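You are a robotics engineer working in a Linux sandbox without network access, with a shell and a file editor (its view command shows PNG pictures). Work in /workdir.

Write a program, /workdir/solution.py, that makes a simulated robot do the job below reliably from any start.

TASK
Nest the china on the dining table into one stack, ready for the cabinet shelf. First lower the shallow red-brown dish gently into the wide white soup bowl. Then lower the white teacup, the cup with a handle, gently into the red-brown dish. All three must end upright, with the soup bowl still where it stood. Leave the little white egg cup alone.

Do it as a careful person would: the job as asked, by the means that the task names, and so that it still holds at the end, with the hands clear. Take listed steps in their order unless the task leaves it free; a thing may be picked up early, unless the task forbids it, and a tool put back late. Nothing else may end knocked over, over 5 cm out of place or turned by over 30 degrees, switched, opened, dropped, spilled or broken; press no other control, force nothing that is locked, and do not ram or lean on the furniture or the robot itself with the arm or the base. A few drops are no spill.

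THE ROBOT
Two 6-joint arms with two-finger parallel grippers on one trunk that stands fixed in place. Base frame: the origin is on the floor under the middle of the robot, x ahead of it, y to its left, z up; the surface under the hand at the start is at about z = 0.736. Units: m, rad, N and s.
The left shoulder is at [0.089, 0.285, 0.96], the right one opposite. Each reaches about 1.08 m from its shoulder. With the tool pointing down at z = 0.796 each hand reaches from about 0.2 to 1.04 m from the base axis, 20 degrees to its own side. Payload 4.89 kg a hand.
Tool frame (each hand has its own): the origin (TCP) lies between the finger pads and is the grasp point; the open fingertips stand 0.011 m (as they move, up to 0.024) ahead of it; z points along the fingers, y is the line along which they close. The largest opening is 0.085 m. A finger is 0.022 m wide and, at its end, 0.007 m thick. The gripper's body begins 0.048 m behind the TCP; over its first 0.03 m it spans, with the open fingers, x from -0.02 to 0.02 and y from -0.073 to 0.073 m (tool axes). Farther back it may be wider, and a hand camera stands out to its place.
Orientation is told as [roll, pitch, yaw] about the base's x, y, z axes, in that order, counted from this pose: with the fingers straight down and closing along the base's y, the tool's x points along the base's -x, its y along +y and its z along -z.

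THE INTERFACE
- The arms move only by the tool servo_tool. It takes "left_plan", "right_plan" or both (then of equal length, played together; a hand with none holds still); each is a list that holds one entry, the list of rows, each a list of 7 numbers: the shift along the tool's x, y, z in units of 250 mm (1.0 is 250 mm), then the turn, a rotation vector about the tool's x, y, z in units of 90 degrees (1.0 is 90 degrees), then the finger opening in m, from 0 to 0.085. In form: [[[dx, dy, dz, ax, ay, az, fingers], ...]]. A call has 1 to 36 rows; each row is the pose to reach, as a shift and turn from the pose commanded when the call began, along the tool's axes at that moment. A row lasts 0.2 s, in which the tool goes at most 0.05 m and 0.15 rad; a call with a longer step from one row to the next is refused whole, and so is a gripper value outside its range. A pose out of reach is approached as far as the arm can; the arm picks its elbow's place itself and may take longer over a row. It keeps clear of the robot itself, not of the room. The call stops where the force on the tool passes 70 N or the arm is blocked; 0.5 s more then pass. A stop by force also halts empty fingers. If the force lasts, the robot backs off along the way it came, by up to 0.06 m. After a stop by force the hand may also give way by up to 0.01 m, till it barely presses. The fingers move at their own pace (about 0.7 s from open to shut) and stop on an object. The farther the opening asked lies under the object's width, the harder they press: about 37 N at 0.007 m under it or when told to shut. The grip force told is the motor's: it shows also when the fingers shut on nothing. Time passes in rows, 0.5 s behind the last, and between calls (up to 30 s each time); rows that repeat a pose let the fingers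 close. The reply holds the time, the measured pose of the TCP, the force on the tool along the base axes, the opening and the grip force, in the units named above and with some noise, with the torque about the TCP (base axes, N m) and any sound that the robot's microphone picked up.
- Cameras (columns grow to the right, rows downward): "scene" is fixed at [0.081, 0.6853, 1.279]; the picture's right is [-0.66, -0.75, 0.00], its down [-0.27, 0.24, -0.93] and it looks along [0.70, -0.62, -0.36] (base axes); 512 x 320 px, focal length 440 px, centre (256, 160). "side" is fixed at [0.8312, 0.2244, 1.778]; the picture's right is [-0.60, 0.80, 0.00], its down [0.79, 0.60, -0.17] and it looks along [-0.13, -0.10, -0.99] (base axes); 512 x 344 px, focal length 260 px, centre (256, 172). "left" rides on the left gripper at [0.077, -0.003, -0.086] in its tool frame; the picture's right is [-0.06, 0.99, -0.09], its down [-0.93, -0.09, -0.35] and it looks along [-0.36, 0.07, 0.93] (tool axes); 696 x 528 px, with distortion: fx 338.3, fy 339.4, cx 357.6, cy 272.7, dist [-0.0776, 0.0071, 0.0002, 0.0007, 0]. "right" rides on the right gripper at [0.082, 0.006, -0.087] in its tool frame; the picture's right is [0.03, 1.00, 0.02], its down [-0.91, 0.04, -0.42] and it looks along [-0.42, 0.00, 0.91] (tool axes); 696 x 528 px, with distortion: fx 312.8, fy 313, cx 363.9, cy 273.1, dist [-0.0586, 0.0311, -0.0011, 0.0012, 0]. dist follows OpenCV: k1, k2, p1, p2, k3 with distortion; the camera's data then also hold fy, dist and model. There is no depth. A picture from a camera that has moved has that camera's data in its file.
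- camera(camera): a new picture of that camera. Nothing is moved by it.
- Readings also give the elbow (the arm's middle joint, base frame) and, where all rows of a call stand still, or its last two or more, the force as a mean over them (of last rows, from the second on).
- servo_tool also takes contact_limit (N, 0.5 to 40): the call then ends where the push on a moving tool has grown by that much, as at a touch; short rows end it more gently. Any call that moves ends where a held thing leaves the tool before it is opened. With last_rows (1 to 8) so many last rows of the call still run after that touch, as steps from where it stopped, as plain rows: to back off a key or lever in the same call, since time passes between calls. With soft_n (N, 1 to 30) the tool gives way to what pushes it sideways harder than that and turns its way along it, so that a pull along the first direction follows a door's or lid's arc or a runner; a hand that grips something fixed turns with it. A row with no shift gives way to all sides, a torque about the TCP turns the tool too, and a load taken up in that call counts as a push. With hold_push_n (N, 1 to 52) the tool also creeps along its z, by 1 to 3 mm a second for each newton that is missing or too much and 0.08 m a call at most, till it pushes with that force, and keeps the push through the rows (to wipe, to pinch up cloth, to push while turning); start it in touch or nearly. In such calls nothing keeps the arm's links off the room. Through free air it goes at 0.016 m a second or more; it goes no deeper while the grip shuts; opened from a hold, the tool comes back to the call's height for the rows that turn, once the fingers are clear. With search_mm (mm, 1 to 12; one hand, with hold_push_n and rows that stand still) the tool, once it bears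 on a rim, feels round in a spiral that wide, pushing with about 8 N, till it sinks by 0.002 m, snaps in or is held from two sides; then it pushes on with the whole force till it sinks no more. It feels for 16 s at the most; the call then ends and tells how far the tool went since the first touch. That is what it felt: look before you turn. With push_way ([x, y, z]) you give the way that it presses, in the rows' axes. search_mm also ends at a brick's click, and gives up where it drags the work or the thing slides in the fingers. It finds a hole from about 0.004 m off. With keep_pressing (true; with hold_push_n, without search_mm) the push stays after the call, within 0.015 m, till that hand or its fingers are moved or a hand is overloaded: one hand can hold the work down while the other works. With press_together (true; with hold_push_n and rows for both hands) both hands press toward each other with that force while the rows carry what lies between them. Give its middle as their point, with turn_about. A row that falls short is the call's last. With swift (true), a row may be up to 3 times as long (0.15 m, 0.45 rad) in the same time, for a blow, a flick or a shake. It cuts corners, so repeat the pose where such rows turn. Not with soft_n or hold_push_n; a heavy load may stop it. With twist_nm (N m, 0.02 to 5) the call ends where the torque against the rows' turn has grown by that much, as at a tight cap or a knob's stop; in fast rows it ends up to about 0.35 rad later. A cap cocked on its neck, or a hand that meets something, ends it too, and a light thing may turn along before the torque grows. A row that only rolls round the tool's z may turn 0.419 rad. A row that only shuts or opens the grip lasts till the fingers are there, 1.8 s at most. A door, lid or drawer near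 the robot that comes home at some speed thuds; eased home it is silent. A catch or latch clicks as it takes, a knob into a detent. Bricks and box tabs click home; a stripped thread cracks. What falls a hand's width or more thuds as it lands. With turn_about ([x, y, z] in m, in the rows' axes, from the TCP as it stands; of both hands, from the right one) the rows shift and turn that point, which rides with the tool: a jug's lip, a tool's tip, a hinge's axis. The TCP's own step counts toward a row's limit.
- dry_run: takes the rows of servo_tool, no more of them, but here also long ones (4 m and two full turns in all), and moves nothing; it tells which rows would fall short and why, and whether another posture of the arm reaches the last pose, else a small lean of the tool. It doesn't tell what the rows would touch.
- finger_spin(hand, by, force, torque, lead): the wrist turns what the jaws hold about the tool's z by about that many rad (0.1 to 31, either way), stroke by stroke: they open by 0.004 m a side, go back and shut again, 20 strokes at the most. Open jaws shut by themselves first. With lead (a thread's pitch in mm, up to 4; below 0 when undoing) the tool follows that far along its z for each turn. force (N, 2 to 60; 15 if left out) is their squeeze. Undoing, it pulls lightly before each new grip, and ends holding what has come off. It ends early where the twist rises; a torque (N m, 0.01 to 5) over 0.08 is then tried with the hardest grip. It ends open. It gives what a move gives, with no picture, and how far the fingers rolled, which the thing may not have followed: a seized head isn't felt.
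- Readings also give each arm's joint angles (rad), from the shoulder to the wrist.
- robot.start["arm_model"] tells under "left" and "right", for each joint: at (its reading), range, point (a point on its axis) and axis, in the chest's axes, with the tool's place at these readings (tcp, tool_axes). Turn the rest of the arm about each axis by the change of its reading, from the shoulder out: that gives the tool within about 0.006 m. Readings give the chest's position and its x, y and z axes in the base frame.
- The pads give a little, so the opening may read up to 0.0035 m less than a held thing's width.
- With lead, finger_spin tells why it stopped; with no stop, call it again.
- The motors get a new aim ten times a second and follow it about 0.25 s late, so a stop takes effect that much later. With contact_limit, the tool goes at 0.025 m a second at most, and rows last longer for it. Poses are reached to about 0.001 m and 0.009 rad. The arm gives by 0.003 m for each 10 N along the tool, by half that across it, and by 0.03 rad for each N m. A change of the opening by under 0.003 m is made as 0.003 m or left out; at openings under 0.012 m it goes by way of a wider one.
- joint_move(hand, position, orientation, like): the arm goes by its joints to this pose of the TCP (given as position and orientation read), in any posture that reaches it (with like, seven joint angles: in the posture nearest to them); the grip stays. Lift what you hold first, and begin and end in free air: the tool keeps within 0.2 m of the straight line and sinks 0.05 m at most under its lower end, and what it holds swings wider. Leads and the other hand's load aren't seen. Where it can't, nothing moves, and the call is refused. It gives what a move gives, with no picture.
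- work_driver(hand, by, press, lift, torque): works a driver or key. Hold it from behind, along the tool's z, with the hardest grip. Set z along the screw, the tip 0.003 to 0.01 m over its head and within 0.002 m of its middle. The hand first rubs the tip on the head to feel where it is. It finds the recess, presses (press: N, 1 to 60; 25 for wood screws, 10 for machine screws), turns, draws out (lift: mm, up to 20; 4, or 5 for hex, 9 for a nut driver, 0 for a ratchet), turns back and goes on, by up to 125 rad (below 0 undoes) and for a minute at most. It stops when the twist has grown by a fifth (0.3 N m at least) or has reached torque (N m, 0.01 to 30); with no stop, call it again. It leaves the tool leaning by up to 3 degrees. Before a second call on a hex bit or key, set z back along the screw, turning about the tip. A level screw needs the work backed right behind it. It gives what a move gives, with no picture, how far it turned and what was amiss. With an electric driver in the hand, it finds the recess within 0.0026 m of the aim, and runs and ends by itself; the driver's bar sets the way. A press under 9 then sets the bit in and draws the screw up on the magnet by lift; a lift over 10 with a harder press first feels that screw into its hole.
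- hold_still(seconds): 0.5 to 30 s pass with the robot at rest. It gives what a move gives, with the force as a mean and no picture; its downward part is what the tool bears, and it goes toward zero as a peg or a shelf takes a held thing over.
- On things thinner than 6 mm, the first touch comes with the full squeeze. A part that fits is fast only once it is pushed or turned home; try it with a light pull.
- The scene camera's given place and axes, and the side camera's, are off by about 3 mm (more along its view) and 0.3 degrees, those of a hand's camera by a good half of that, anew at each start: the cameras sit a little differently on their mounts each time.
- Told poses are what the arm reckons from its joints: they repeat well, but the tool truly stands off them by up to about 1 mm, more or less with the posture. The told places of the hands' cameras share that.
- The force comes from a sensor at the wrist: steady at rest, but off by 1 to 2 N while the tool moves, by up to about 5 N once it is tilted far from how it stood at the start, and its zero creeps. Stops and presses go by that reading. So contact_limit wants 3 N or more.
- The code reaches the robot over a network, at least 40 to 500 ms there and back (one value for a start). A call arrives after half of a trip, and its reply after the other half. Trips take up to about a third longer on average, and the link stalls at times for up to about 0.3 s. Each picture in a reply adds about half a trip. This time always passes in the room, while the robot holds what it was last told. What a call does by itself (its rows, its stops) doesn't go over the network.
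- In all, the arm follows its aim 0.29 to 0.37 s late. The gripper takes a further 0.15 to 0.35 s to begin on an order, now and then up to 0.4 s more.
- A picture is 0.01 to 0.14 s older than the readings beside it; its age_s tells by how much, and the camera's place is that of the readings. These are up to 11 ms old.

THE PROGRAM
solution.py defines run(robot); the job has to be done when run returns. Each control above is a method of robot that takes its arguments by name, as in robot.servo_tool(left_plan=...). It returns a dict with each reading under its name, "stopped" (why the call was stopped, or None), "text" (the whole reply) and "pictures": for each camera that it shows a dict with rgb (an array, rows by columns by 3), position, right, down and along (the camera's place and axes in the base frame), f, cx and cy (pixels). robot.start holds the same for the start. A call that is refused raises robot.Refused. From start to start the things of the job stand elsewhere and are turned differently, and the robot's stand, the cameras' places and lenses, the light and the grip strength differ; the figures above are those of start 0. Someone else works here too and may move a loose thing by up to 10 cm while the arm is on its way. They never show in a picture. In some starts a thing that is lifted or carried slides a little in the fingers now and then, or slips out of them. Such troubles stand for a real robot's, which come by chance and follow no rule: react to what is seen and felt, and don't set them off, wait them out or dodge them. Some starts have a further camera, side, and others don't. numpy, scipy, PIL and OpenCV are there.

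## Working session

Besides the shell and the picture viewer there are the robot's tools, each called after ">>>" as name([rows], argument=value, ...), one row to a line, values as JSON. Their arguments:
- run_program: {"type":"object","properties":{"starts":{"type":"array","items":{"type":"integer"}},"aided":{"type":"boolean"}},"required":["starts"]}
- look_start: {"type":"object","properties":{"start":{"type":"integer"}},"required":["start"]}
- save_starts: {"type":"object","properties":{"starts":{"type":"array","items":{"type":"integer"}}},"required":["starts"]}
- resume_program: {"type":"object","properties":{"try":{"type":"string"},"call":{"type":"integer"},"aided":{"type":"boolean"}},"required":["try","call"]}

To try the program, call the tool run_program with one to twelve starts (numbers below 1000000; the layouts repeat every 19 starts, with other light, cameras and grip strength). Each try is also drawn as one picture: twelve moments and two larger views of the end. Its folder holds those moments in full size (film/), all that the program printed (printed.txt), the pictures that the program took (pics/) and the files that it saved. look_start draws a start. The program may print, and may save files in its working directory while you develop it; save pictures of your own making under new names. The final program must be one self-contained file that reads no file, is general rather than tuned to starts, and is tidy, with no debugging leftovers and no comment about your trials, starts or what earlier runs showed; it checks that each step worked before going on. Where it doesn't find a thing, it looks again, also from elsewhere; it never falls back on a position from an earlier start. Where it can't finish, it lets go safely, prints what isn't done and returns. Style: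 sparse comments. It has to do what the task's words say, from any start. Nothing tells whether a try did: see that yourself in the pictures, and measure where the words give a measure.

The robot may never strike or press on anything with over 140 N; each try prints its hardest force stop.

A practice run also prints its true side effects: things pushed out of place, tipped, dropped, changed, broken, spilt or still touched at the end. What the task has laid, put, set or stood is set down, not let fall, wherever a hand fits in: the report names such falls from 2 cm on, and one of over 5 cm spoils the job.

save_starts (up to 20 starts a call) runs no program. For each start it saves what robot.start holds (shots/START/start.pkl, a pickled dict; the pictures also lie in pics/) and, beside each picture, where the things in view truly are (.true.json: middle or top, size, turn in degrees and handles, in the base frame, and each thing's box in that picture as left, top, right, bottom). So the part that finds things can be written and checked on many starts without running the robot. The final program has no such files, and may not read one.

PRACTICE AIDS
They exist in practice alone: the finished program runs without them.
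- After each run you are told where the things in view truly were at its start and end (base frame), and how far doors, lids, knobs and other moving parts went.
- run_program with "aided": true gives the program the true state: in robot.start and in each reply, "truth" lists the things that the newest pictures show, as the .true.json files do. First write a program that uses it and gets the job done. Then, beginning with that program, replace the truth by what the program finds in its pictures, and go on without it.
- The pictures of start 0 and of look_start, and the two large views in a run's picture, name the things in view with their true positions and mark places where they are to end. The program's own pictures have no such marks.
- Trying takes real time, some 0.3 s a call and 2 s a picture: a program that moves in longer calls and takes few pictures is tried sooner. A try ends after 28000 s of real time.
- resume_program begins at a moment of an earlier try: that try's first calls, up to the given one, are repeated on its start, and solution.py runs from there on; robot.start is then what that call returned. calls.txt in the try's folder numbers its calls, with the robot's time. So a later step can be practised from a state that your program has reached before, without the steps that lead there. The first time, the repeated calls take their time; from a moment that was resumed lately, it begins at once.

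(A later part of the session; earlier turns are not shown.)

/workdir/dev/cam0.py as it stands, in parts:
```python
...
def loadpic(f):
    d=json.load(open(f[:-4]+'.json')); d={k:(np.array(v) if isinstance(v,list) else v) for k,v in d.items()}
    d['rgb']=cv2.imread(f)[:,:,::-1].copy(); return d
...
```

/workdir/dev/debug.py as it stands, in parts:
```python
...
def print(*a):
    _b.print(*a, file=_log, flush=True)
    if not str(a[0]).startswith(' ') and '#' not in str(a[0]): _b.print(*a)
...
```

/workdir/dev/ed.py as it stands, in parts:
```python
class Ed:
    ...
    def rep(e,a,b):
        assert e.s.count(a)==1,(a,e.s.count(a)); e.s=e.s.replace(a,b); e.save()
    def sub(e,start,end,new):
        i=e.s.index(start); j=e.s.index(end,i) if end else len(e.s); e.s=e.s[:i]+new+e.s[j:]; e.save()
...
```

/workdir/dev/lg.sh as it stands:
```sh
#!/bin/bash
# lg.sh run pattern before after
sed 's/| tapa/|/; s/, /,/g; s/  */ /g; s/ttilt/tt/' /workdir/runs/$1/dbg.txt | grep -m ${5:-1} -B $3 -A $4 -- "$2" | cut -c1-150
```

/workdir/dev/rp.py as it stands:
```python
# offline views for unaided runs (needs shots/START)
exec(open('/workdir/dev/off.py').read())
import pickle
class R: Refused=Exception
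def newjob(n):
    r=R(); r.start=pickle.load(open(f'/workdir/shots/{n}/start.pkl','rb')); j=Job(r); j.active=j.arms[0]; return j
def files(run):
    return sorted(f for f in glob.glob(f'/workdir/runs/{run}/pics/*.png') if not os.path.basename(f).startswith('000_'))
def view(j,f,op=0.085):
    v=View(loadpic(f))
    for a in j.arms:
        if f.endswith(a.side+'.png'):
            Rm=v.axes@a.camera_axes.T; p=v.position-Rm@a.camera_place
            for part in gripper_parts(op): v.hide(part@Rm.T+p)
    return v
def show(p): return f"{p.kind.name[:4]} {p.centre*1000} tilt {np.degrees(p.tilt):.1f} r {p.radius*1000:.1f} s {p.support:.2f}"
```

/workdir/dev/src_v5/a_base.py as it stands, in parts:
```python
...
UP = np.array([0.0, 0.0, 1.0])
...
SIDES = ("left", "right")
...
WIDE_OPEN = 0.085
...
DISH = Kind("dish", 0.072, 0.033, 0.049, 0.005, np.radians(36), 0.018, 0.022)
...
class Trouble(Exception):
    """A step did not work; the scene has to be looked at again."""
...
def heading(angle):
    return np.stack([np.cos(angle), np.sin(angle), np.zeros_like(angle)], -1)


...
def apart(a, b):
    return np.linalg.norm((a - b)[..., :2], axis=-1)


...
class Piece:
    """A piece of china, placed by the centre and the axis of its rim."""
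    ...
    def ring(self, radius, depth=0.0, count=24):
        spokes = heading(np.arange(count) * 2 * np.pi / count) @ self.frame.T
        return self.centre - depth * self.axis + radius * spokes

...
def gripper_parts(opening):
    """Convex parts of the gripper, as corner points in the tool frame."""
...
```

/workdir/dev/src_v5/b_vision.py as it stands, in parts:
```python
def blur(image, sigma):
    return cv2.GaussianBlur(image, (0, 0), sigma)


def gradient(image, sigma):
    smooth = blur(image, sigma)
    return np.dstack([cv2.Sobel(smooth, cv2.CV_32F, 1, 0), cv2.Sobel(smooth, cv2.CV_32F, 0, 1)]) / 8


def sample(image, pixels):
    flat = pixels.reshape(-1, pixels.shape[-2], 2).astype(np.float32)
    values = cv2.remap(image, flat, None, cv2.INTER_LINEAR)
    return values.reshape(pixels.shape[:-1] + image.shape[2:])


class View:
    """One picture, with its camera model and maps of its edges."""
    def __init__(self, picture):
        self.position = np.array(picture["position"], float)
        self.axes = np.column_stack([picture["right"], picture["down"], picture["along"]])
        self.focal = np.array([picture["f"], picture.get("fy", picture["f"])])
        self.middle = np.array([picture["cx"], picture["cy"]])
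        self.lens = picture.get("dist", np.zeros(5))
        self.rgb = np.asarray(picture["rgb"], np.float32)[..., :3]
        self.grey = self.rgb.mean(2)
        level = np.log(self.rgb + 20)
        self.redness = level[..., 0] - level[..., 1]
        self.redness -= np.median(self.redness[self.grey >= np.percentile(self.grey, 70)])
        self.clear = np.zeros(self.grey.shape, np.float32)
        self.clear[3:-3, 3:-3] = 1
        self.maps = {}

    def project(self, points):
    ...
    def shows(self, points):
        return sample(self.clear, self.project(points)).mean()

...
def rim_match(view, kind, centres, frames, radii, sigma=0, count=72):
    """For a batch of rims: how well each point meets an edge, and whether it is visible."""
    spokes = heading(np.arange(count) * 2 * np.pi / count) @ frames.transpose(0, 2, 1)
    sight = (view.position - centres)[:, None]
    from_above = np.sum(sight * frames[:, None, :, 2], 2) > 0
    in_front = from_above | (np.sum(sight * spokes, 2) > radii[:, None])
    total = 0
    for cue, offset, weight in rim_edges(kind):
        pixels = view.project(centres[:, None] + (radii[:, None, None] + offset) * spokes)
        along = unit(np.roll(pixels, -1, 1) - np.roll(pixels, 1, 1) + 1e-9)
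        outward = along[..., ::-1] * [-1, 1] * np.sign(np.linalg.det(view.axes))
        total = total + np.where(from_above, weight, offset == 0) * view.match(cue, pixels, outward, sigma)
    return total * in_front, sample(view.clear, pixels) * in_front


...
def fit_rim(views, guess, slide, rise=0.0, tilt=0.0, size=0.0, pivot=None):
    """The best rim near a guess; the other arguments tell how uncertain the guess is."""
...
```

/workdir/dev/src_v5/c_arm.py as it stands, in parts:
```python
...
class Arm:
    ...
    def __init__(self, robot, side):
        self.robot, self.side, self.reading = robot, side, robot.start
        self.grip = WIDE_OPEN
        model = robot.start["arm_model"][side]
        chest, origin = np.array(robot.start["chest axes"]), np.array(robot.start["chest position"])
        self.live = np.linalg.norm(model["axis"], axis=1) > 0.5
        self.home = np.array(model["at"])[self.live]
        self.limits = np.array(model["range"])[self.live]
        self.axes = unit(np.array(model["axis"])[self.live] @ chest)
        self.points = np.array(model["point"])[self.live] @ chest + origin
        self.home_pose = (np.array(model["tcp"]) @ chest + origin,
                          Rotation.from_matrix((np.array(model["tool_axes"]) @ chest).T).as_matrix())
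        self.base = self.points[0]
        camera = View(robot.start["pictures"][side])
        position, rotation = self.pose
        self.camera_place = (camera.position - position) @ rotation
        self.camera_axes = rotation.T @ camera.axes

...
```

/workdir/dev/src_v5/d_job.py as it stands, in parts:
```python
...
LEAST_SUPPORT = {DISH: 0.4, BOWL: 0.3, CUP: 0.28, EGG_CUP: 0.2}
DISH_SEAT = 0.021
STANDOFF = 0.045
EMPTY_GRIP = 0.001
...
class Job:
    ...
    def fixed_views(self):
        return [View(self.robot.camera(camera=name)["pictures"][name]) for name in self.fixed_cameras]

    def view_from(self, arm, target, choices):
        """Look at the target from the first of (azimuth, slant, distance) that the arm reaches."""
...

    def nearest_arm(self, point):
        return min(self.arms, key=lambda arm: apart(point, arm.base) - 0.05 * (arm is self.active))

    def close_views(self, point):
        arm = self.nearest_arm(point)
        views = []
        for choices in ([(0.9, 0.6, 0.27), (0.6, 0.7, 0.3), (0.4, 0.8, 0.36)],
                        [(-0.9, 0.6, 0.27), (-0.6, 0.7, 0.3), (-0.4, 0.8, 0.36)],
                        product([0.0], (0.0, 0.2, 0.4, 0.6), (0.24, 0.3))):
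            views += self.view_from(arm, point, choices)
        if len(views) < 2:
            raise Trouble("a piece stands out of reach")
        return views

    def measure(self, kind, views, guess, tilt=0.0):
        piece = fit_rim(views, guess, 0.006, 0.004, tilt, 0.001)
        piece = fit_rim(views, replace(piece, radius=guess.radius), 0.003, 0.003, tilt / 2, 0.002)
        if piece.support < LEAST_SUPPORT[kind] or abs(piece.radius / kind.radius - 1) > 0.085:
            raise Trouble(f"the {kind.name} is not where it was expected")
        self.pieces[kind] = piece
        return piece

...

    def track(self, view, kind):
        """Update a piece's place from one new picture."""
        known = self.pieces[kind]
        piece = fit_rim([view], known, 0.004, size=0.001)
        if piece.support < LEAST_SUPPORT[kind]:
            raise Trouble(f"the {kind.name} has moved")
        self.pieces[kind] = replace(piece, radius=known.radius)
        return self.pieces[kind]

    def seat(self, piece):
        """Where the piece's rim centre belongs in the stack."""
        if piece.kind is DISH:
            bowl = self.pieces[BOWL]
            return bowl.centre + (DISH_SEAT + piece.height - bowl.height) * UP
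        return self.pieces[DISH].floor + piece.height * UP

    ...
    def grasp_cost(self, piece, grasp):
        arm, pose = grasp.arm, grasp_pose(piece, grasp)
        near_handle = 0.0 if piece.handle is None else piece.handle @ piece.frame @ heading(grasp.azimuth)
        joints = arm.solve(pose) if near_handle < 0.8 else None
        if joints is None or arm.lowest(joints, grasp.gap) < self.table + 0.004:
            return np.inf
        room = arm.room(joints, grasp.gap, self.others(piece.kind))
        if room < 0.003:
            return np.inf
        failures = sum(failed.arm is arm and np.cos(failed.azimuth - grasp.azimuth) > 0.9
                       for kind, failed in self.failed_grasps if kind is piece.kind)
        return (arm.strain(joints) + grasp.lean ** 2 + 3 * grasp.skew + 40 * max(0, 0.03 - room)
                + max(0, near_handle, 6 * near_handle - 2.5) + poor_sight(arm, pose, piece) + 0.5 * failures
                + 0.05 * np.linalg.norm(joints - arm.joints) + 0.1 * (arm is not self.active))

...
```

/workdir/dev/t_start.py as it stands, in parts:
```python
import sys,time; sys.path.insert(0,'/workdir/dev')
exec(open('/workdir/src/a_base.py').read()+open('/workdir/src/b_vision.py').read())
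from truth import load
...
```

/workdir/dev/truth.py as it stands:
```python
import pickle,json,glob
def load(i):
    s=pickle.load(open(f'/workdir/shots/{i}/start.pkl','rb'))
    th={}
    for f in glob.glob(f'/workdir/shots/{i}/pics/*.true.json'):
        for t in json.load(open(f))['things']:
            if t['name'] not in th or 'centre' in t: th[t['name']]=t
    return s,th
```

```bash
cd /workdir; cat > dev/t_expo.py <<'E'
exec(open('/workdir/dev/rp.py').read())
from truth import load
rows=[]
for n in sorted(int(os.path.basename(d)) for d in glob.glob('shots/*')):
    s,th=load(n); P=[np.array(th[k].get('centre',th[k].get('top'))) for k in ('tapas dish','soup bowl','teacup')]
    pts=np.vstack([p+.1*heading(np.arange(0,6.28,.2)) for p in P]); pts[:,2]=.74
    for c,pic in s['pictures'].items():
        v=View(pic); px=v.project(pts); ok=sample(v.clear,px)>.9
        if ok.sum()<8: continue
        g=sample(blur(v.rgb,2),px)[ok]; g=g[g.mean(1)>=np.percentile(g.mean(1),60)]
        rows.append((n,c,np.median(g,0),(blur(v.rgb,1).min(2)>250).mean()))
print(len({r[0] for r in rows}),'starts; no side:',len({r[0] for r in rows})-sum(r[1]=='side' for r in rows))
for c in ('left','right','scene','side'):
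    R_=[r for r in rows if r[1]==c]; print(c,len(R_),'min-channel pct',np.percentile([r[2].min() for r in R_],[0,5,25,50,75,90,95,100]))
    print('   burnt:',[(r[0],int(r[2].min()),round(float(r[3]),2)) for r in sorted(R_,key=lambda r:-r[3])[:9]])
E
python3 dev/t_expo.py; python3 - <<'E'
import cv2,glob,numpy as np
F=sorted(glob.glob('/workdir/runs/029_start121/pics/*.png'))[:12]
I=[cv2.resize(cv2.imread(f),(320,240),interpolation=cv2.INTER_AREA) for f in F]
cv2.imwrite('/tmp/v.png',np.vstack([np.hstack(I[i:i+4]) for i in (0,4,8)]))
E
```

```text
126 starts; no side: 0
left 126 min-channel pct [163.1 184.8 200.3 213.  228.2 236.6 246.1 254.8]
   burnt: [(121, 254, 0.34), (113, 252, 0.32), (125, 246, 0.3), (245, 254, 0.27), (200, 238, 0.27), (263, 252, 0.23), (116, 248, 0.17), (218, 237, 0.16), (114, 247, 0.13)]
right 126 min-channel pct [154.7 175.8 194.2 205.5 215.6 227.5 243.1 254.8]
   burnt: [(279, 254, 0.55), (252, 254, 0.46), (275, 254, 0.44), (118, 248, 0.3), (106, 243, 0.27), (228, 250, 0.25), (263, 247, 0.24), (261, 242, 0.2), (15, 239, 0.14)]
scene 126 min-channel pct [165.9 181.2 196.5 211.7 224.9 232.6 237.8 254.5]
   burnt: [(273, 253, 0.27), (120, 254, 0.25), (279, 254, 0.24), (244, 254, 0.22), (221, 234, 0.09), (113, 233, 0.09), (1, 190, 0.09), (202, 228, 0.08), (121, 233, 0.05)]
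side 126 min-channel pct [145.  176.2 194.4 208.2 220.2 234.2 238.1 253. ]
   burnt: [(19, 252, 0.26), (125, 252, 0.22), (212, 243, 0.17), (271, 238, 0.09), (219, 191, 0.06), (106, 236, 0.06), (275, 235, 0.06), (239, 220, 0.06), (262, 229, 0.05)]
```

View /tmp/v.png

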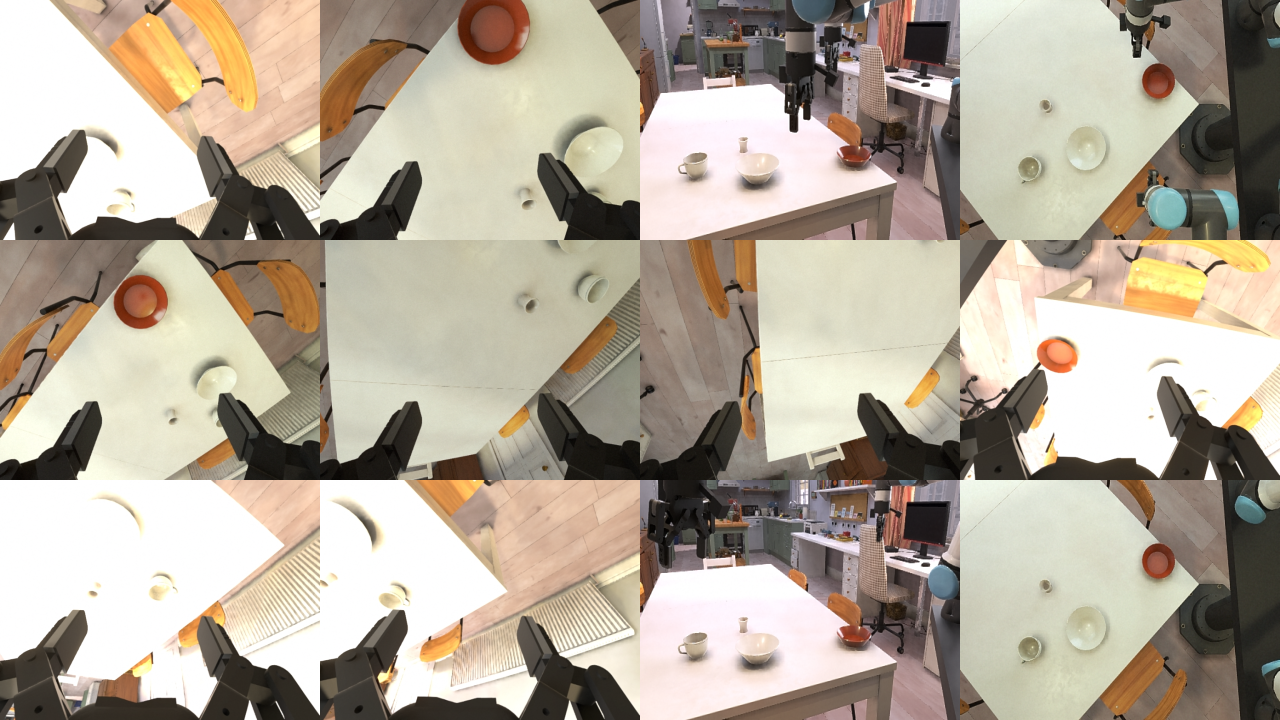

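```bash
cd /workdir; python3 - <<'E'
exec(open('dev/ed.py').read())
v=Ed('b_vision.py')
v.rep('''        self.clear[3:-3, 3:-3] = 1
''','''        self.clear[3:-3, 3:-3] = 1
        self.glare = cv2.erode((blur(self.rgb, 1).min(2) > 251).astype(np.float32), np.ones((5, 5)))
''')
v.rep('''    return total * in_front, sample(view.clear, pixels) * in_front
''','''    return total * in_front, sample(view.clear, pixels) * (1 - sample(view.glare, pixels) / 2) * in_front
''')
v.rep("how well each point meets an edge, and whether it is visible.","how well each point meets an edge, and how well it can be seen.")
a=Ed('c_arm.py')
a.rep('''        self.grip = WIDE_OPEN
''','''        self.grip = WIDE_OPEN
        self.glare = 0.0
''')
a.rep('''        position, rotation = self.pose
        for part in gripper_parts(self.opening):
''','''        self.glare = max(self.glare, view.glare.mean())
        position, rotation = self.pose
        for part in gripper_parts(self.opening):
''')
j=Ed('d_job.py')
j.sub('    def nearest_arm(','    def measure(','''    def close_views(self, point):
        """Pictures from both sides and from above, by the nearer hand unless its camera is dazzled."""
        views = []
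        for arm in sorted(self.arms, key=lambda arm: apart(point, arm.base) + arm.glare
                          - 0.05 * (arm is self.active)):
            for choices in CLOSE_VIEWS:
                views += self.view_from(arm, point, choices)
            if len(views) >= 2:
                return views
        raise Trouble("a piece stands out of reach")

''')
j.rep('''DISH_SEAT = 0.021
''','''CLOSE_VIEWS = ([(0.9, 0.6, 0.27), (0.6, 0.7, 0.3), (0.4, 0.8, 0.36)],
               [(-0.9, 0.6, 0.27), (-0.6, 0.7, 0.3), (-0.4, 0.8, 0.36)],
               list(product([0.0], (0.0, 0.2, 0.4, 0.6), (0.24, 0.3))))
DISH_SEAT = 0.021
''')
j.sub('    def track(','    def seat(','''    def track(self, view, kind):
        """Update a piece's place from one new picture; under glare, the fixed cameras may vouch for it."""
        known = self.pieces[kind]
        piece = fit_rim([view], known, 0.004, size=0.001)
        if piece.support >= LEAST_SUPPORT[kind]:
            self.pieces[kind] = replace(piece, radius=known.radius)
        elif view.glare.mean() < 0.1 or all(fit_rim([fixed], known, 0.003).support < LEAST_SUPPORT[kind]
                                            for fixed in self.fixed_views()):
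            raise Trouble(f"the {kind.name} has moved")
        return self.pieces[kind]

''')
j.rep("+ 0.1 * (arm is not self.active))","+ 0.1 * (arm is not self.active) + 2 * arm.glare)")
E
cat > /tmp/a.py <<'E'
exec(open('/workdir/dev/rp.py').read())
for run in ('029_start121','027_start113','029_start125','029_start118','029_start116','019_start106'):
    F=files(run)[:36]
    print(run,{s:np.percentile([View(loadpic(f)).glare.mean()*100 for f in F if s in f],[0,50,100]) for s in SIDES})
E
python3 /tmp/a.py; ./build.sh dev
```

```text
029_start121 {'left': array([26. , 54.3, 71. ]), 'right': array([0., 0., 0.])}
027_start113 {'left': array([28.6, 54.7, 70.9]), 'right': array([ 0. ,  0.2, 16.3])}
029_start125 {'left': array([ 0. ,  0. , 49.8]), 'right': array([0., 0., 0.])}
029_start118 {'left': array([0., 0., 0.]), 'right': array([ 0. ,  9.4, 19.9])}
029_start116 {'left': array([ 0. , 15.8, 45.4]), 'right': array([ 0. ,  0.7, 13.3])}
019_start106 {'left': array([0. , 0. , 0.5]), 'right': array([ 0. ,  7.7, 18.9])}
1266 solution.py
```

>>> run_program(starts=[121], aided=true)

```text
start 121: the program ran to its end; ended at 222 s after 115 calls; force stops 0; side effects: none; picture: runs/035_start121/film.png
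truly, at the start (base frame, m): tapas dish middle [0.483, -0.155, 0.76], turned 33.0 degrees; soup bowl top [0.795, 0.104, 0.748], turned 50.0 degrees; teacup middle [1.029, 0.186, 0.774], turned 58.0 degrees; terracotta dish top [0.483, -0.155, 0.748], turned 33.0 degrees; soup bowl middle [0.795, 0.104, 0.769], turned 50.0 degrees
truly, at the end (base frame, m): tapas dish middle [0.794, 0.103, 0.781], turned 43.0 degrees; soup bowl top [0.795, 0.103, 0.748], turned 48.0 degrees; teacup middle [0.802, 0.111, 0.8], turned 66.0 degrees; terracotta dish top [0.794, 0.103, 0.769], turned 43.0 degrees
Done: the dish stands in the soup bowl and the teacup in the dish.
END 222.3 tapa [0.794, 0.103, 0.781] t0 teac [0.802, 0.111, 0.8] t0 soup [0.795, 0.103, 0.769] t0
```

```bash
cd /workdir && cat > /tmp/x.py <<'E'
exec(open('/workdir/dev/rp.py').read())
from truth import load
rows=[]
for n in sorted(int(os.path.basename(d)) for d in glob.glob('shots/*')):
    s,th=load(n)
    for c in SIDES:
        v=View(s['pictures'][c]); m=v.grey>=np.percentile(v.grey,80); lv=np.log(v.grey+20)
        noise=np.median(np.linalg.norm(gradient(lv,1)-gradient(lv,3),axis=2)[m])*1000
        sharp=np.percentile(np.linalg.norm(gradient(v.grey,.3),axis=2),99.7)/np.percentile(np.linalg.norm(gradient(v.grey,3),axis=2),99.7)
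        col=np.median(v.rgb[m],0); t=th['tapas dish']; d=Piece(DISH,np.array(t['centre'])+[0,0,.016],UP,.072); ring=d.ring(.055)
        red=np.percentile(sample(v.redness,v.project(ring)),70) if v.shows(ring)>.95 and c=='right' else 9
        rows.append((n,c[0],noise,sharp,col.mean(),np.log(col.max()/col.min()),red))
for k,name,sg in ((2,'noise',-1),(3,'sharp',1),(4,'level',1),(5,'cast',-1),(6,'red',1)):
    S=sorted(rows,key=lambda r:sg*r[k]); print(name,'median',round(float(S[len(S)//2][k]),2),[(r[0],r[1],round(float(r[k]),2)) for r in S[:7]])
E
python3 /tmp/x.py; dev/lg.sh 035_start121 "handle" 4 24 | grep fit | cut -c1-100
```

```text
noise median 1.3 [(9, 'l', 3.01), (13, 'r', 2.91), (224, 'l', 2.88), (122, 'l', 2.86), (14, 'l', 2.85), (273, 'r', 2.73), (0, 'r', 2.73)]
sharp median 2.91 [(16, 'l', 2.1), (273, 'l', 2.13), (109, 'l', 2.16), (269, 'l', 2.2), (10, 'l', 2.2), (112, 'l', 2.25), (239, 'l', 2.3)]
level median 231.33 [(224, 'l', 181.0), (17, 'r', 183.67), (206, 'r', 184.33), (118, 'l', 192.0), (250, 'r', 192.0), (228, 'l', 193.0), (237, 'r', 194.0)]
cast median 0.08 [(246, 'l', 0.24), (14, 'l', 0.22), (6, 'l', 0.2), (235, 'r', 0.19), (1, 'l', 0.18), (271, 'l', 0.17), (231, 'l', 0.17)]
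red median 9.0 [(205, 'r', 0.58), (275, 'r', 0.61), (0, 'r', 0.61), (108, 'r', 0.62), (13, 'r', 0.62), (109, 'r', 0.63), (203, 'r', 0.64)]
 fit#70 soup v3 err [1.1 0.1 0.2] tt 0 tilt 0.0 r 80.1 s 0.65 d [ 0. -0. 0.]
 fit#76 teac v3 err [ 2. -1.4 0.8] tt 0 tilt 0.0 r 43.8 s 0.61 d [ 1.5 1.3 -0.3]
 fit#76 teac v3 err [ 2. -1.4 0.8] tt 0 tilt 0.0 r 43.8 s 0.61 d [ 0. -0. -0.]
 fit#81 teac v1 err [4. 0.6 0.8] tt 0 tilt 0.0 r 42.5 s 0.27 d [2. 2. 0.]
 fit#83 teac v1 err [ 5.1 -3.8 0.8] tt 0 tilt 0.0 r 43.8 s 0.55 d [ 3. -2.4 0. ]
 fit#85 teac v1 err [-1.2 1.3 0.8] tt 0 tilt 0.0 r 43.8 s 0.34 d [-3.2 2.7 0. ]
 fit#88 teac v1 err [ 1.6 -0.3 0.8] tt 0 tilt 0.0 r 43.8 s 0.31 d [ 2.8 -1.6 0. ]
 fit#91 teac v1 err [-0. -0.5 2.3] tt 1 tilt 3.8 r 43.9 s 0.32 d [-1.1 -2.4 1.9]
 fit#91 teac v1 err [ -1. 0.5 -11.3] tt 1 tilt 26.3 r 43.8 s 0.24 d [ -2.2 -1.4 -11.7]
 fit#93 teac v1 err [ 0.4 -0.6 2.6] tt 1 tilt 3.5 r 43.9 s 0.27 d [-1. -2.2 2.3]
 fit#93 teac v1 err [ -1. 2.1 -12.6] tt 1 tilt 24.3 r 43.7 s 0.30 d [ -2.4 0.4 -12.9]
 fit#95 teac v1 err [1.5 2.2 5.7] tt 4 tilt 5.5 r 43.8 s 0.34 d [-1.2 -1.2 -2.7]
 fit#95 dish v1 err [ 0.2 -1.9 -2.3] tt 3 tilt 3.3 r 72.4 s 1.02 d [-0.9 -1.1 0. ]
 fit#98 teac v1 err [-1.4 1.6 3.8] tt 5 tilt 2.3 r 43.6 s 0.32 d [ 0.1 0. -1. ]
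 fit#98 teac v1 err [-2.2 -1.9 -5.3] tt 5 tilt 22.4 r 43.7 s 0.29 d [ -0.8 -3.5 -10.1]
 fit#98 dish v1 err [ 0.1 -1.5 -2.3] tt 3 tilt 3.3 r 72.5 s 0.98 d [-0.2 0.4 0. ]
```

```bash
cd /workdir && ls && wc -l src/*.py && cat build.sh && cat src/a_base.py src/b_vision.py
```

```text
build.sh
dev
pics
runs
shots
solution.py
src
start0
  132 src/a_base.py
  250 src/b_vision.py
  220 src/c_arm.py
  577 src/d_job.py
 1179 total
#!/bin/bash
cd /workdir
if [ "$1" = dev ]; then cat src/*.py dev/debug.py > solution.py; else cat src/*.py > solution.py; fi
python3 -c "import ast;ast.parse(open('solution.py').read())" && wc -l solution.py
"""Nest the china: the red-brown dish into the soup bowl, then the teacup into the dish.

Each piece is found by fitting its rim, a circle in space, to the edges in several
pictures. Pieces are pinched by the wall, measured again in the hand, and lowered
until they touch.
"""
from collections import namedtuple
from dataclasses import dataclass, replace
from itertools import product
from operator import itemgetter

import cv2
import numpy as np
from scipy.spatial.transform import Rotation

UP = np.array([0.0, 0.0, 1.0])
TOOL_DOWN = np.diag([-1.0, 1.0, -1.0])
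SIDES = ("left", "right")
TABLE_ABOUT = 0.74
WORKSPACE = ((0.25, 1.25), (-0.60, 0.75))
REACH = 1.12
WIDE_OPEN = 0.085
TIP_AHEAD = 0.024

# Nominal sizes; rims are measured anew. The flare is the wall's lean at the rim.
Kind = namedtuple("Kind", "name radius height foot wall flare pinch gap")
DISH = Kind("dish", 0.072, 0.033, 0.049, 0.005, np.radians(36), 0.018, 0.022)
BOWL = Kind("soup bowl", 0.082, 0.051, 0.040, 0.005, np.radians(39), None, None)
CUP = Kind("teacup", 0.044, 0.061, 0.024, 0.003, np.radians(5), 0.024, 0.030)
EGG_CUP = Kind("egg cup", 0.021, 0.045, 0.016, 0.003, 0.0, None, None)
HANDLE_REACH = 0.024


class Trouble(Exception):
    """A step did not work; the scene has to be looked at again."""


def unit(v):
    return v / np.linalg.norm(v, axis=-1, keepdims=True)


def turn(vector):
    return Rotation.from_rotvec(vector).as_matrix()


def turn_vector(matrix):
    return Rotation.from_matrix(matrix).as_rotvec()


def turn_onto(a, b):
    axis = np.cross(a, b)
    size = np.linalg.norm(axis)
    return turn(axis / max(size, 1e-9) * np.arctan2(size, a @ b))


def heading(angle):
    return np.stack([np.cos(angle), np.sin(angle), np.zeros_like(angle)], -1)


def bearing(v):
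    return np.arctan2(v[1], v[0])


def apart(a, b):
    return np.linalg.norm((a - b)[..., :2], axis=-1)


def box(xs, ys, zs):
    return np.array([[x, y, z] for x in xs for y in ys for z in zs])


@dataclass
class Piece:
    """A piece of china, placed by the centre and the axis of its rim."""
    kind: Kind
    centre: np.ndarray
    axis: np.ndarray
    radius: float
    handle: np.ndarray = None
    support: float = 0.0

    @property
    def height(self):
        return self.kind.height * self.radius / self.kind.radius

    @property
    def tilt(self):
        return np.arccos(np.clip(self.axis[2], -1, 1))

    @property
    def frame(self):
        return turn_onto(UP, self.axis)

    @property
    def top(self):
        """The highest point of a tilted rim."""
        return self.centre + (self.radius - self.kind.wall / 2) * unit(UP - self.axis[2] * self.axis)

    @property
    def floor(self):
        return self.centre - (self.height - self.kind.wall) * self.axis

    def ring(self, radius, depth=0.0, count=24):
        spokes = heading(np.arange(count) * 2 * np.pi / count) @ self.frame.T
        return self.centre - depth * self.axis + radius * spokes

    def outline(self):
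        waist = 0.85 * self.radius if self.kind is CUP else (self.radius + self.kind.foot) / 2
        return np.vstack([self.ring(self.radius), self.ring(waist, 0.6 * self.height),
                          self.ring(self.kind.foot, self.height)])

    def moved(self, rotation, shift):
        handle = None if self.handle is None else rotation @ self.handle
        return replace(self, centre=rotation @ self.centre + shift,
                       axis=rotation @ self.axis, handle=handle)


def gripper_parts(opening):
    """Convex parts of the gripper, as corner points in the tool frame."""
    tip = TIP_AHEAD - 0.013 * (opening / WIDE_OPEN) ** 2
    parts = [box((-0.022, 0.022), (-0.04, 0.04), (-0.048, -0.08))]
    for way in (-1, 1):
        def span(*offsets):
            return [way * (opening / 2 + offset) for offset in offsets]
        parts.append(np.vstack([box((-0.011, 0.011), span(0, 0.007), (tip, tip - 0.038)),
                                box((-0.008, 0.008), span(0.013), (tip - 0.007, tip - 0.038))]))
        parts.append(np.vstack([box((-0.02, 0.02), span(0, 0.014), (tip - 0.037,)),
                                box((-0.015, 0.015), span(0.03), (tip - 0.044,)),
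                                box((-0.02, 0.02), (way * 0.008, way * 0.07), (-0.065,))]))
    return parts


def blur(image, sigma):
    return cv2.GaussianBlur(image, (0, 0), sigma)


def gradient(image, sigma):
    smooth = blur(image, sigma)
    return np.dstack([cv2.Sobel(smooth, cv2.CV_32F, 1, 0), cv2.Sobel(smooth, cv2.CV_32F, 0, 1)]) / 8


def sample(image, pixels):
    flat = pixels.reshape(-1, pixels.shape[-2], 2).astype(np.float32)
    values = cv2.remap(image, flat, None, cv2.INTER_LINEAR)
    return values.reshape(pixels.shape[:-1] + image.shape[2:])


class View:
    """One picture, with its camera model and maps of its edges."""

    def __init__(self, picture):
        self.position = np.array(picture["position"], float)
        self.axes = np.column_stack([picture["right"], picture["down"], picture["along"]])
        self.focal = np.array([picture["f"], picture.get("fy", picture["f"])])
        self.middle = np.array([picture["cx"], picture["cy"]])
        self.lens = picture.get("dist", np.zeros(5))
        self.rgb = np.asarray(picture["rgb"], np.float32)[..., :3]
        self.grey = self.rgb.mean(2)
        level = np.log(self.rgb + 20)
        self.redness = level[..., 0] - level[..., 1]
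        self.redness -= np.median(self.redness[self.grey >= np.percentile(self.grey, 70)])
        self.clear = np.zeros(self.grey.shape, np.float32)
        self.clear[3:-3, 3:-3] = 1
        self.glare = cv2.erode((blur(self.rgb, 1).min(2) > 251).astype(np.float32), np.ones((5, 5)))
        self.maps = {}

    def project(self, points):
        local = (points - self.position) @ self.axes
        flat = local[..., :2] / np.maximum(local[..., 2:], 1e-3)
        x, y = flat[..., 0], flat[..., 1]
        k1, k2, p1, p2, k3 = self.lens
        r2 = np.minimum(x * x + y * y, 2.6)
        gain = 1 + r2 * (k1 + r2 * (k2 + r2 * k3))
        bent = np.stack([x * gain + 2 * p1 * x * y + p2 * (r2 + 2 * x * x),
                         y * gain + 2 * p2 * x * y + p1 * (r2 + 2 * y * y)], -1)
        bent = np.where((x * x + y * y < 25)[..., None], bent, 5 * unit(flat + 1e-9))
        return bent * self.focal + self.middle

    def pixel_size(self, point):
        return np.linalg.norm(point - self.position) / self.focal[0]

    def blur_for(self, width, point):
        return max(sigma for sigma in (0, 1, 2, 4) if sigma <= width / self.pixel_size(point))

    def shows(self, points):
        return sample(self.clear, self.project(points)).mean()

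    def hide(self, points, margin=5):
        hull = cv2.convexHull(self.project(points).astype(np.int32))
        cv2.fillConvexPoly(self.clear, hull, 0)
        cv2.polylines(self.clear, [hull], True, 0, 2 * margin)
        self.maps = {}

    def edges(self, cue, sigma=0):
        """Edge directions weighted 0..1; the cue "any" has no sign and doubles their angle."""
        key = cue, sigma
        if key in self.maps:
            return self.maps[key]
        if sigma:
            field = blur(self.edges(cue), sigma) * np.hypot(1, sigma / 1.2)
        elif cue == "red":
            field = self.weighted(-gradient(self.redness, 1.0), 0.03)
        elif cue == "bright":
            # Taking off the coarse slope removes shading, but leaves an echo beside strong edges.
            level = np.log(self.grey + 20)
            fine = gradient(level, 1.0)
            sharp = fine - gradient(level, 3.0)
            no_echo = np.clip(np.sum(sharp * fine, 2) / (np.sum(sharp * sharp, 2) + 1e-12), 0, 1)
            field = self.weighted(sharp, 0.001) * no_echo[..., None]
        else:
            x, y = np.moveaxis(self.edges("bright"), 2, 0)
            field = np.dstack([x * x - y * y, 2 * x * y]) / (np.hypot(x, y)[..., None] + 1e-6)
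        self.maps[key] = field.astype(np.float32)
        return self.maps[key]

    def weighted(self, slope, least):
        size = np.linalg.norm(slope, axis=2)
        noise = np.percentile(size[self.grey >= np.percentile(self.grey, 50)], 50)
        peak = cv2.dilate(size, np.ones((5, 5), np.uint8))
        return slope * (self.clear / np.hypot(peak, max(3.5 * noise, least)))[..., None]

    def match(self, cue, pixels, normals, sigma=0):
        x, y = normals[..., 0], normals[..., 1]
        field = sample(self.edges(cue, sigma), pixels)
        if cue == "any":
            x, y = x * x - y * y, 2 * x * y
        return field[..., 0] * x + field[..., 1] * y


def mask(views, pieces):
    for view in views:
        for piece in pieces:
            view.hide(piece.outline(), margin=2)


def rim_edges(kind):
    """The rim's visible edges: (cue, offset from the outer radius, weight)."""
    if kind is DISH:
        return [("red", 0.0, 1.0)]
    if kind is BOWL:
        return [("any", 0.0, 1.0)]
    return [("any", 0.0, 0.5), ("bright", -kind.wall, 0.5)]


def rim_match(view, kind, centres, frames, radii, sigma=0, count=72):
    """For a batch of rims: how well each point meets an edge, and how well it can be seen."""
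    spokes = heading(np.arange(count) * 2 * np.pi / count) @ frames.transpose(0, 2, 1)
    sight = (view.position - centres)[:, None]
    from_above = np.sum(sight * frames[:, None, :, 2], 2) > 0
    in_front = from_above | (np.sum(sight * spokes, 2) > radii[:, None])
    total = 0
    for cue, offset, weight in rim_edges(kind):
        pixels = view.project(centres[:, None] + (radii[:, None, None] + offset) * spokes)
        along = unit(np.roll(pixels, -1, 1) - np.roll(pixels, 1, 1) + 1e-9)
        outward = along[..., ::-1] * [-1, 1] * np.sign(np.linalg.det(view.axes))
        total = total + np.where(from_above, weight, offset == 0) * view.match(cue, pixels, outward, sigma)
    return total * in_front, sample(view.clear, pixels) * (1 - sample(view.glare, pixels) / 2) * in_front


def rim_support(views, piece):
    """Mean edge match over the visible part of the rim."""
    matched, visible = np.sum([rim_match(view, piece.kind, piece.centre[None], piece.frame[None],
                                         np.array([piece.radius]), sigma=0.8) for view in views], 0)
    return matched.mean() / max(visible.mean(), 0.3 * len(views) - 0.05)


def red_inside(views, piece):
    mouth = np.vstack([piece.ring(share * piece.radius) for share in (0.25, 0.5)])
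    values = [sample(view.redness, view.project(mouth)) for view in views if view.shows(mouth) > 0.9]
    return bool(values) and np.median(values) > 0.22


def fit_rim(views, guess, slide, rise=0.0, tilt=0.0, size=0.0, pivot=None):
    """The best rim near a guess; the other arguments tell how uncertain the guess is."""
    spread = np.array([slide, slide, rise, tilt, tilt, size])
    random = np.random.default_rng(0)
    frame = guess.frame
    pivot = guess.centre if pivot is None else pivot

    def rims(steps):
        change = steps * spread
        tilts = turn(change[:, 3:5] @ frame[:, :2].T)
        return (pivot + tilts @ (guess.centre - pivot) + change[:, :3], tilts @ frame,
                guess.radius + change[:, 5])

    best, scatter = np.zeros(6), np.eye(6)
    for stage in range(12):
        steps = best + random.standard_normal((400 if stage < 4 else 150, 6)) @ scatter.T
        steps[0] = best
        width = max(slide, rise, tilt * guess.radius) * 0.4 * 0.65 ** stage
        score = -0.004 * np.sum(steps ** 2, 1)
        for view in views:
            score += rim_match(view, guess.kind, *rims(steps), view.blur_for(width, guess.centre))[0].mean(1)
        elite = steps[np.argsort(-score)[:len(steps) // 10]]
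        best = elite[:max(1, len(elite) // 4)].mean(0) if stage > 5 else elite[0]
        offsets = elite - best
        scatter = np.linalg.cholesky(offsets.T @ offsets / len(elite) + 1e-6 * np.eye(6))
    centres, frames, radii = rims(best[None])
    piece = replace(guess, centre=centres[0], axis=frames[0][:, 2], radius=radii[0])
    piece.support = rim_support(views, piece)
    return piece


def search(views, kind, heights, count):
    """Likely places of a level rim of this kind, best first."""
    cell = 0.002
    reach = int(kind.radius * 1.1 / cell) + 4
    xs, ys = (np.arange(low - reach * cell, high + reach * cell, cell) for low, high in WORKSPACE)
    ky, kx = np.mgrid[-reach:reach + 1, -reach:reach + 1] * cell
    cue = "red" if kind is DISH else "any"
    order = 1 if kind is DISH else 2
    radius = kind.radius - (kind.wall / 2 if kind in (CUP, EGG_CUP) else 0)
    ring = np.exp(-0.5 * ((np.hypot(kx, ky) - radius) / 0.002) ** 2)
    ring = (ring / ring.sum()).astype(np.float32)
    kernel = ring * np.exp(1j * order * np.arctan2(ky, kx))
    scores = []
    for z in heights:
        grid = np.stack([*np.meshgrid(xs, ys), np.full((len(ys), len(xs)), z)], -1)
        field, seen = 0, 0
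        for view in views:
            pixels = view.project(grid)
            edge = sample(view.edges(cue, 1), pixels) @ [1, 1j]
            normal = np.exp(1j * np.angle(edge) / order)
            by_y, by_x = np.gradient(pixels @ [1, 1j])
            on_plane = (normal.conj() * by_x).real + 1j * (normal.conj() * by_y).real
            field = field + np.abs(edge) * np.exp(1j * order * np.angle(on_plane))
            seen = seen + sample(view.clear, pixels)
        total = sum(cv2.filter2D(part(field).astype(np.float32), -1, part(kernel).astype(np.float32))
                    for part in (np.real, np.imag))
        scores.append(total / np.sqrt(cv2.filter2D(seen, -1, ring) + 1))
    level = np.argmax(scores, 0)
    score = np.pad(np.max(scores, 0)[reach:-reach, reach:-reach], reach, constant_values=-1)
    found = []
    for _ in range(count):
        row, column = np.unravel_index(score.argmax(), score.shape)
        centre = np.array([xs[column], ys[row], heights[level[row, column]]])
        found.append(Piece(kind, centre, UP, kind.radius, support=score[row, column]))
        cv2.circle(score, (int(column), int(row)), int(0.02 / cell), -1, -1)
    return found


def search_tipped(views, kind, spot, distance, count=3):
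    """Likely poses of a piece that rests at any tilt on the surface round a spot, best first."""
    xs, ys = np.meshgrid(*(value + np.arange(-distance, distance, 0.006) for value in spot[:2]))
    places = np.column_stack([xs.ravel(), ys.ravel(), np.full(xs.size, spot[2])])
    places = places[apart(places, spot) < distance]
    views = [view for view in views if view.shows(places) > 0.2]
    found = []
    for tilt in np.radians(range(0, 90, 20)):
        for azimuth in np.radians(range(0, 360, 15) if tilt else [0]):
            axis = np.sin(tilt) * heading(azimuth) + np.cos(tilt) * UP
            piece = Piece(kind, np.zeros(3), axis, kind.radius)
            rims = places - piece.outline()[:, 2].min() * UP, piece.frame[None], np.array([kind.radius])
            score = -apart(places, spot)
            for view in views:
                score += rim_match(view, kind, *rims, view.blur_for(0.004, spot), 24)[0].mean(1)
            found.append(replace(piece, centre=rims[0][np.argmax(score)], support=np.max(score)))
    return sorted(found, key=lambda piece: -piece.support)[:count]


def find_handle(views, cup):
    """The direction in which a handle-shaped loop meets most edges outside the cup's body."""
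    angles = np.radians(np.arange(0, 360, 4.0))
    spokes = heading(angles) @ cup.frame.T
    arc = np.linspace(-1.75, 1.75, 25)
    out = cup.radius + 0.003 + (HANDLE_REACH - 0.007) * np.maximum(np.cos(arc), 0) ** 0.6
    depth = 0.026 + 0.016 * np.sin(arc)
    loops = cup.centre + out[:, None] * spokes[:, None] - depth[:, None] * cup.axis
    score = np.zeros(len(angles))
    for view in views:
        body = np.ones(view.grey.shape, np.float32)
        hull = cv2.convexHull(view.project(cup.outline()).astype(np.int32))
        cv2.fillConvexPoly(body, hull, 0)
        cv2.polylines(body, [hull], True, 0, 7)
        pixels = view.project(loops)
        across = unit(np.gradient(pixels, axis=1) + 1e-9)[..., ::-1] * [-1, 1]
        for way in (-1, 1):
            border = pixels + way * across * 0.0035 / view.pixel_size(cup.centre)
            score += (view.match("any", border, across, 1.5) * sample(body, border)).mean(1)
    return spokes[np.argmax(score + 0.5 * (np.roll(score, 1) + np.roll(score, -1)))]
```

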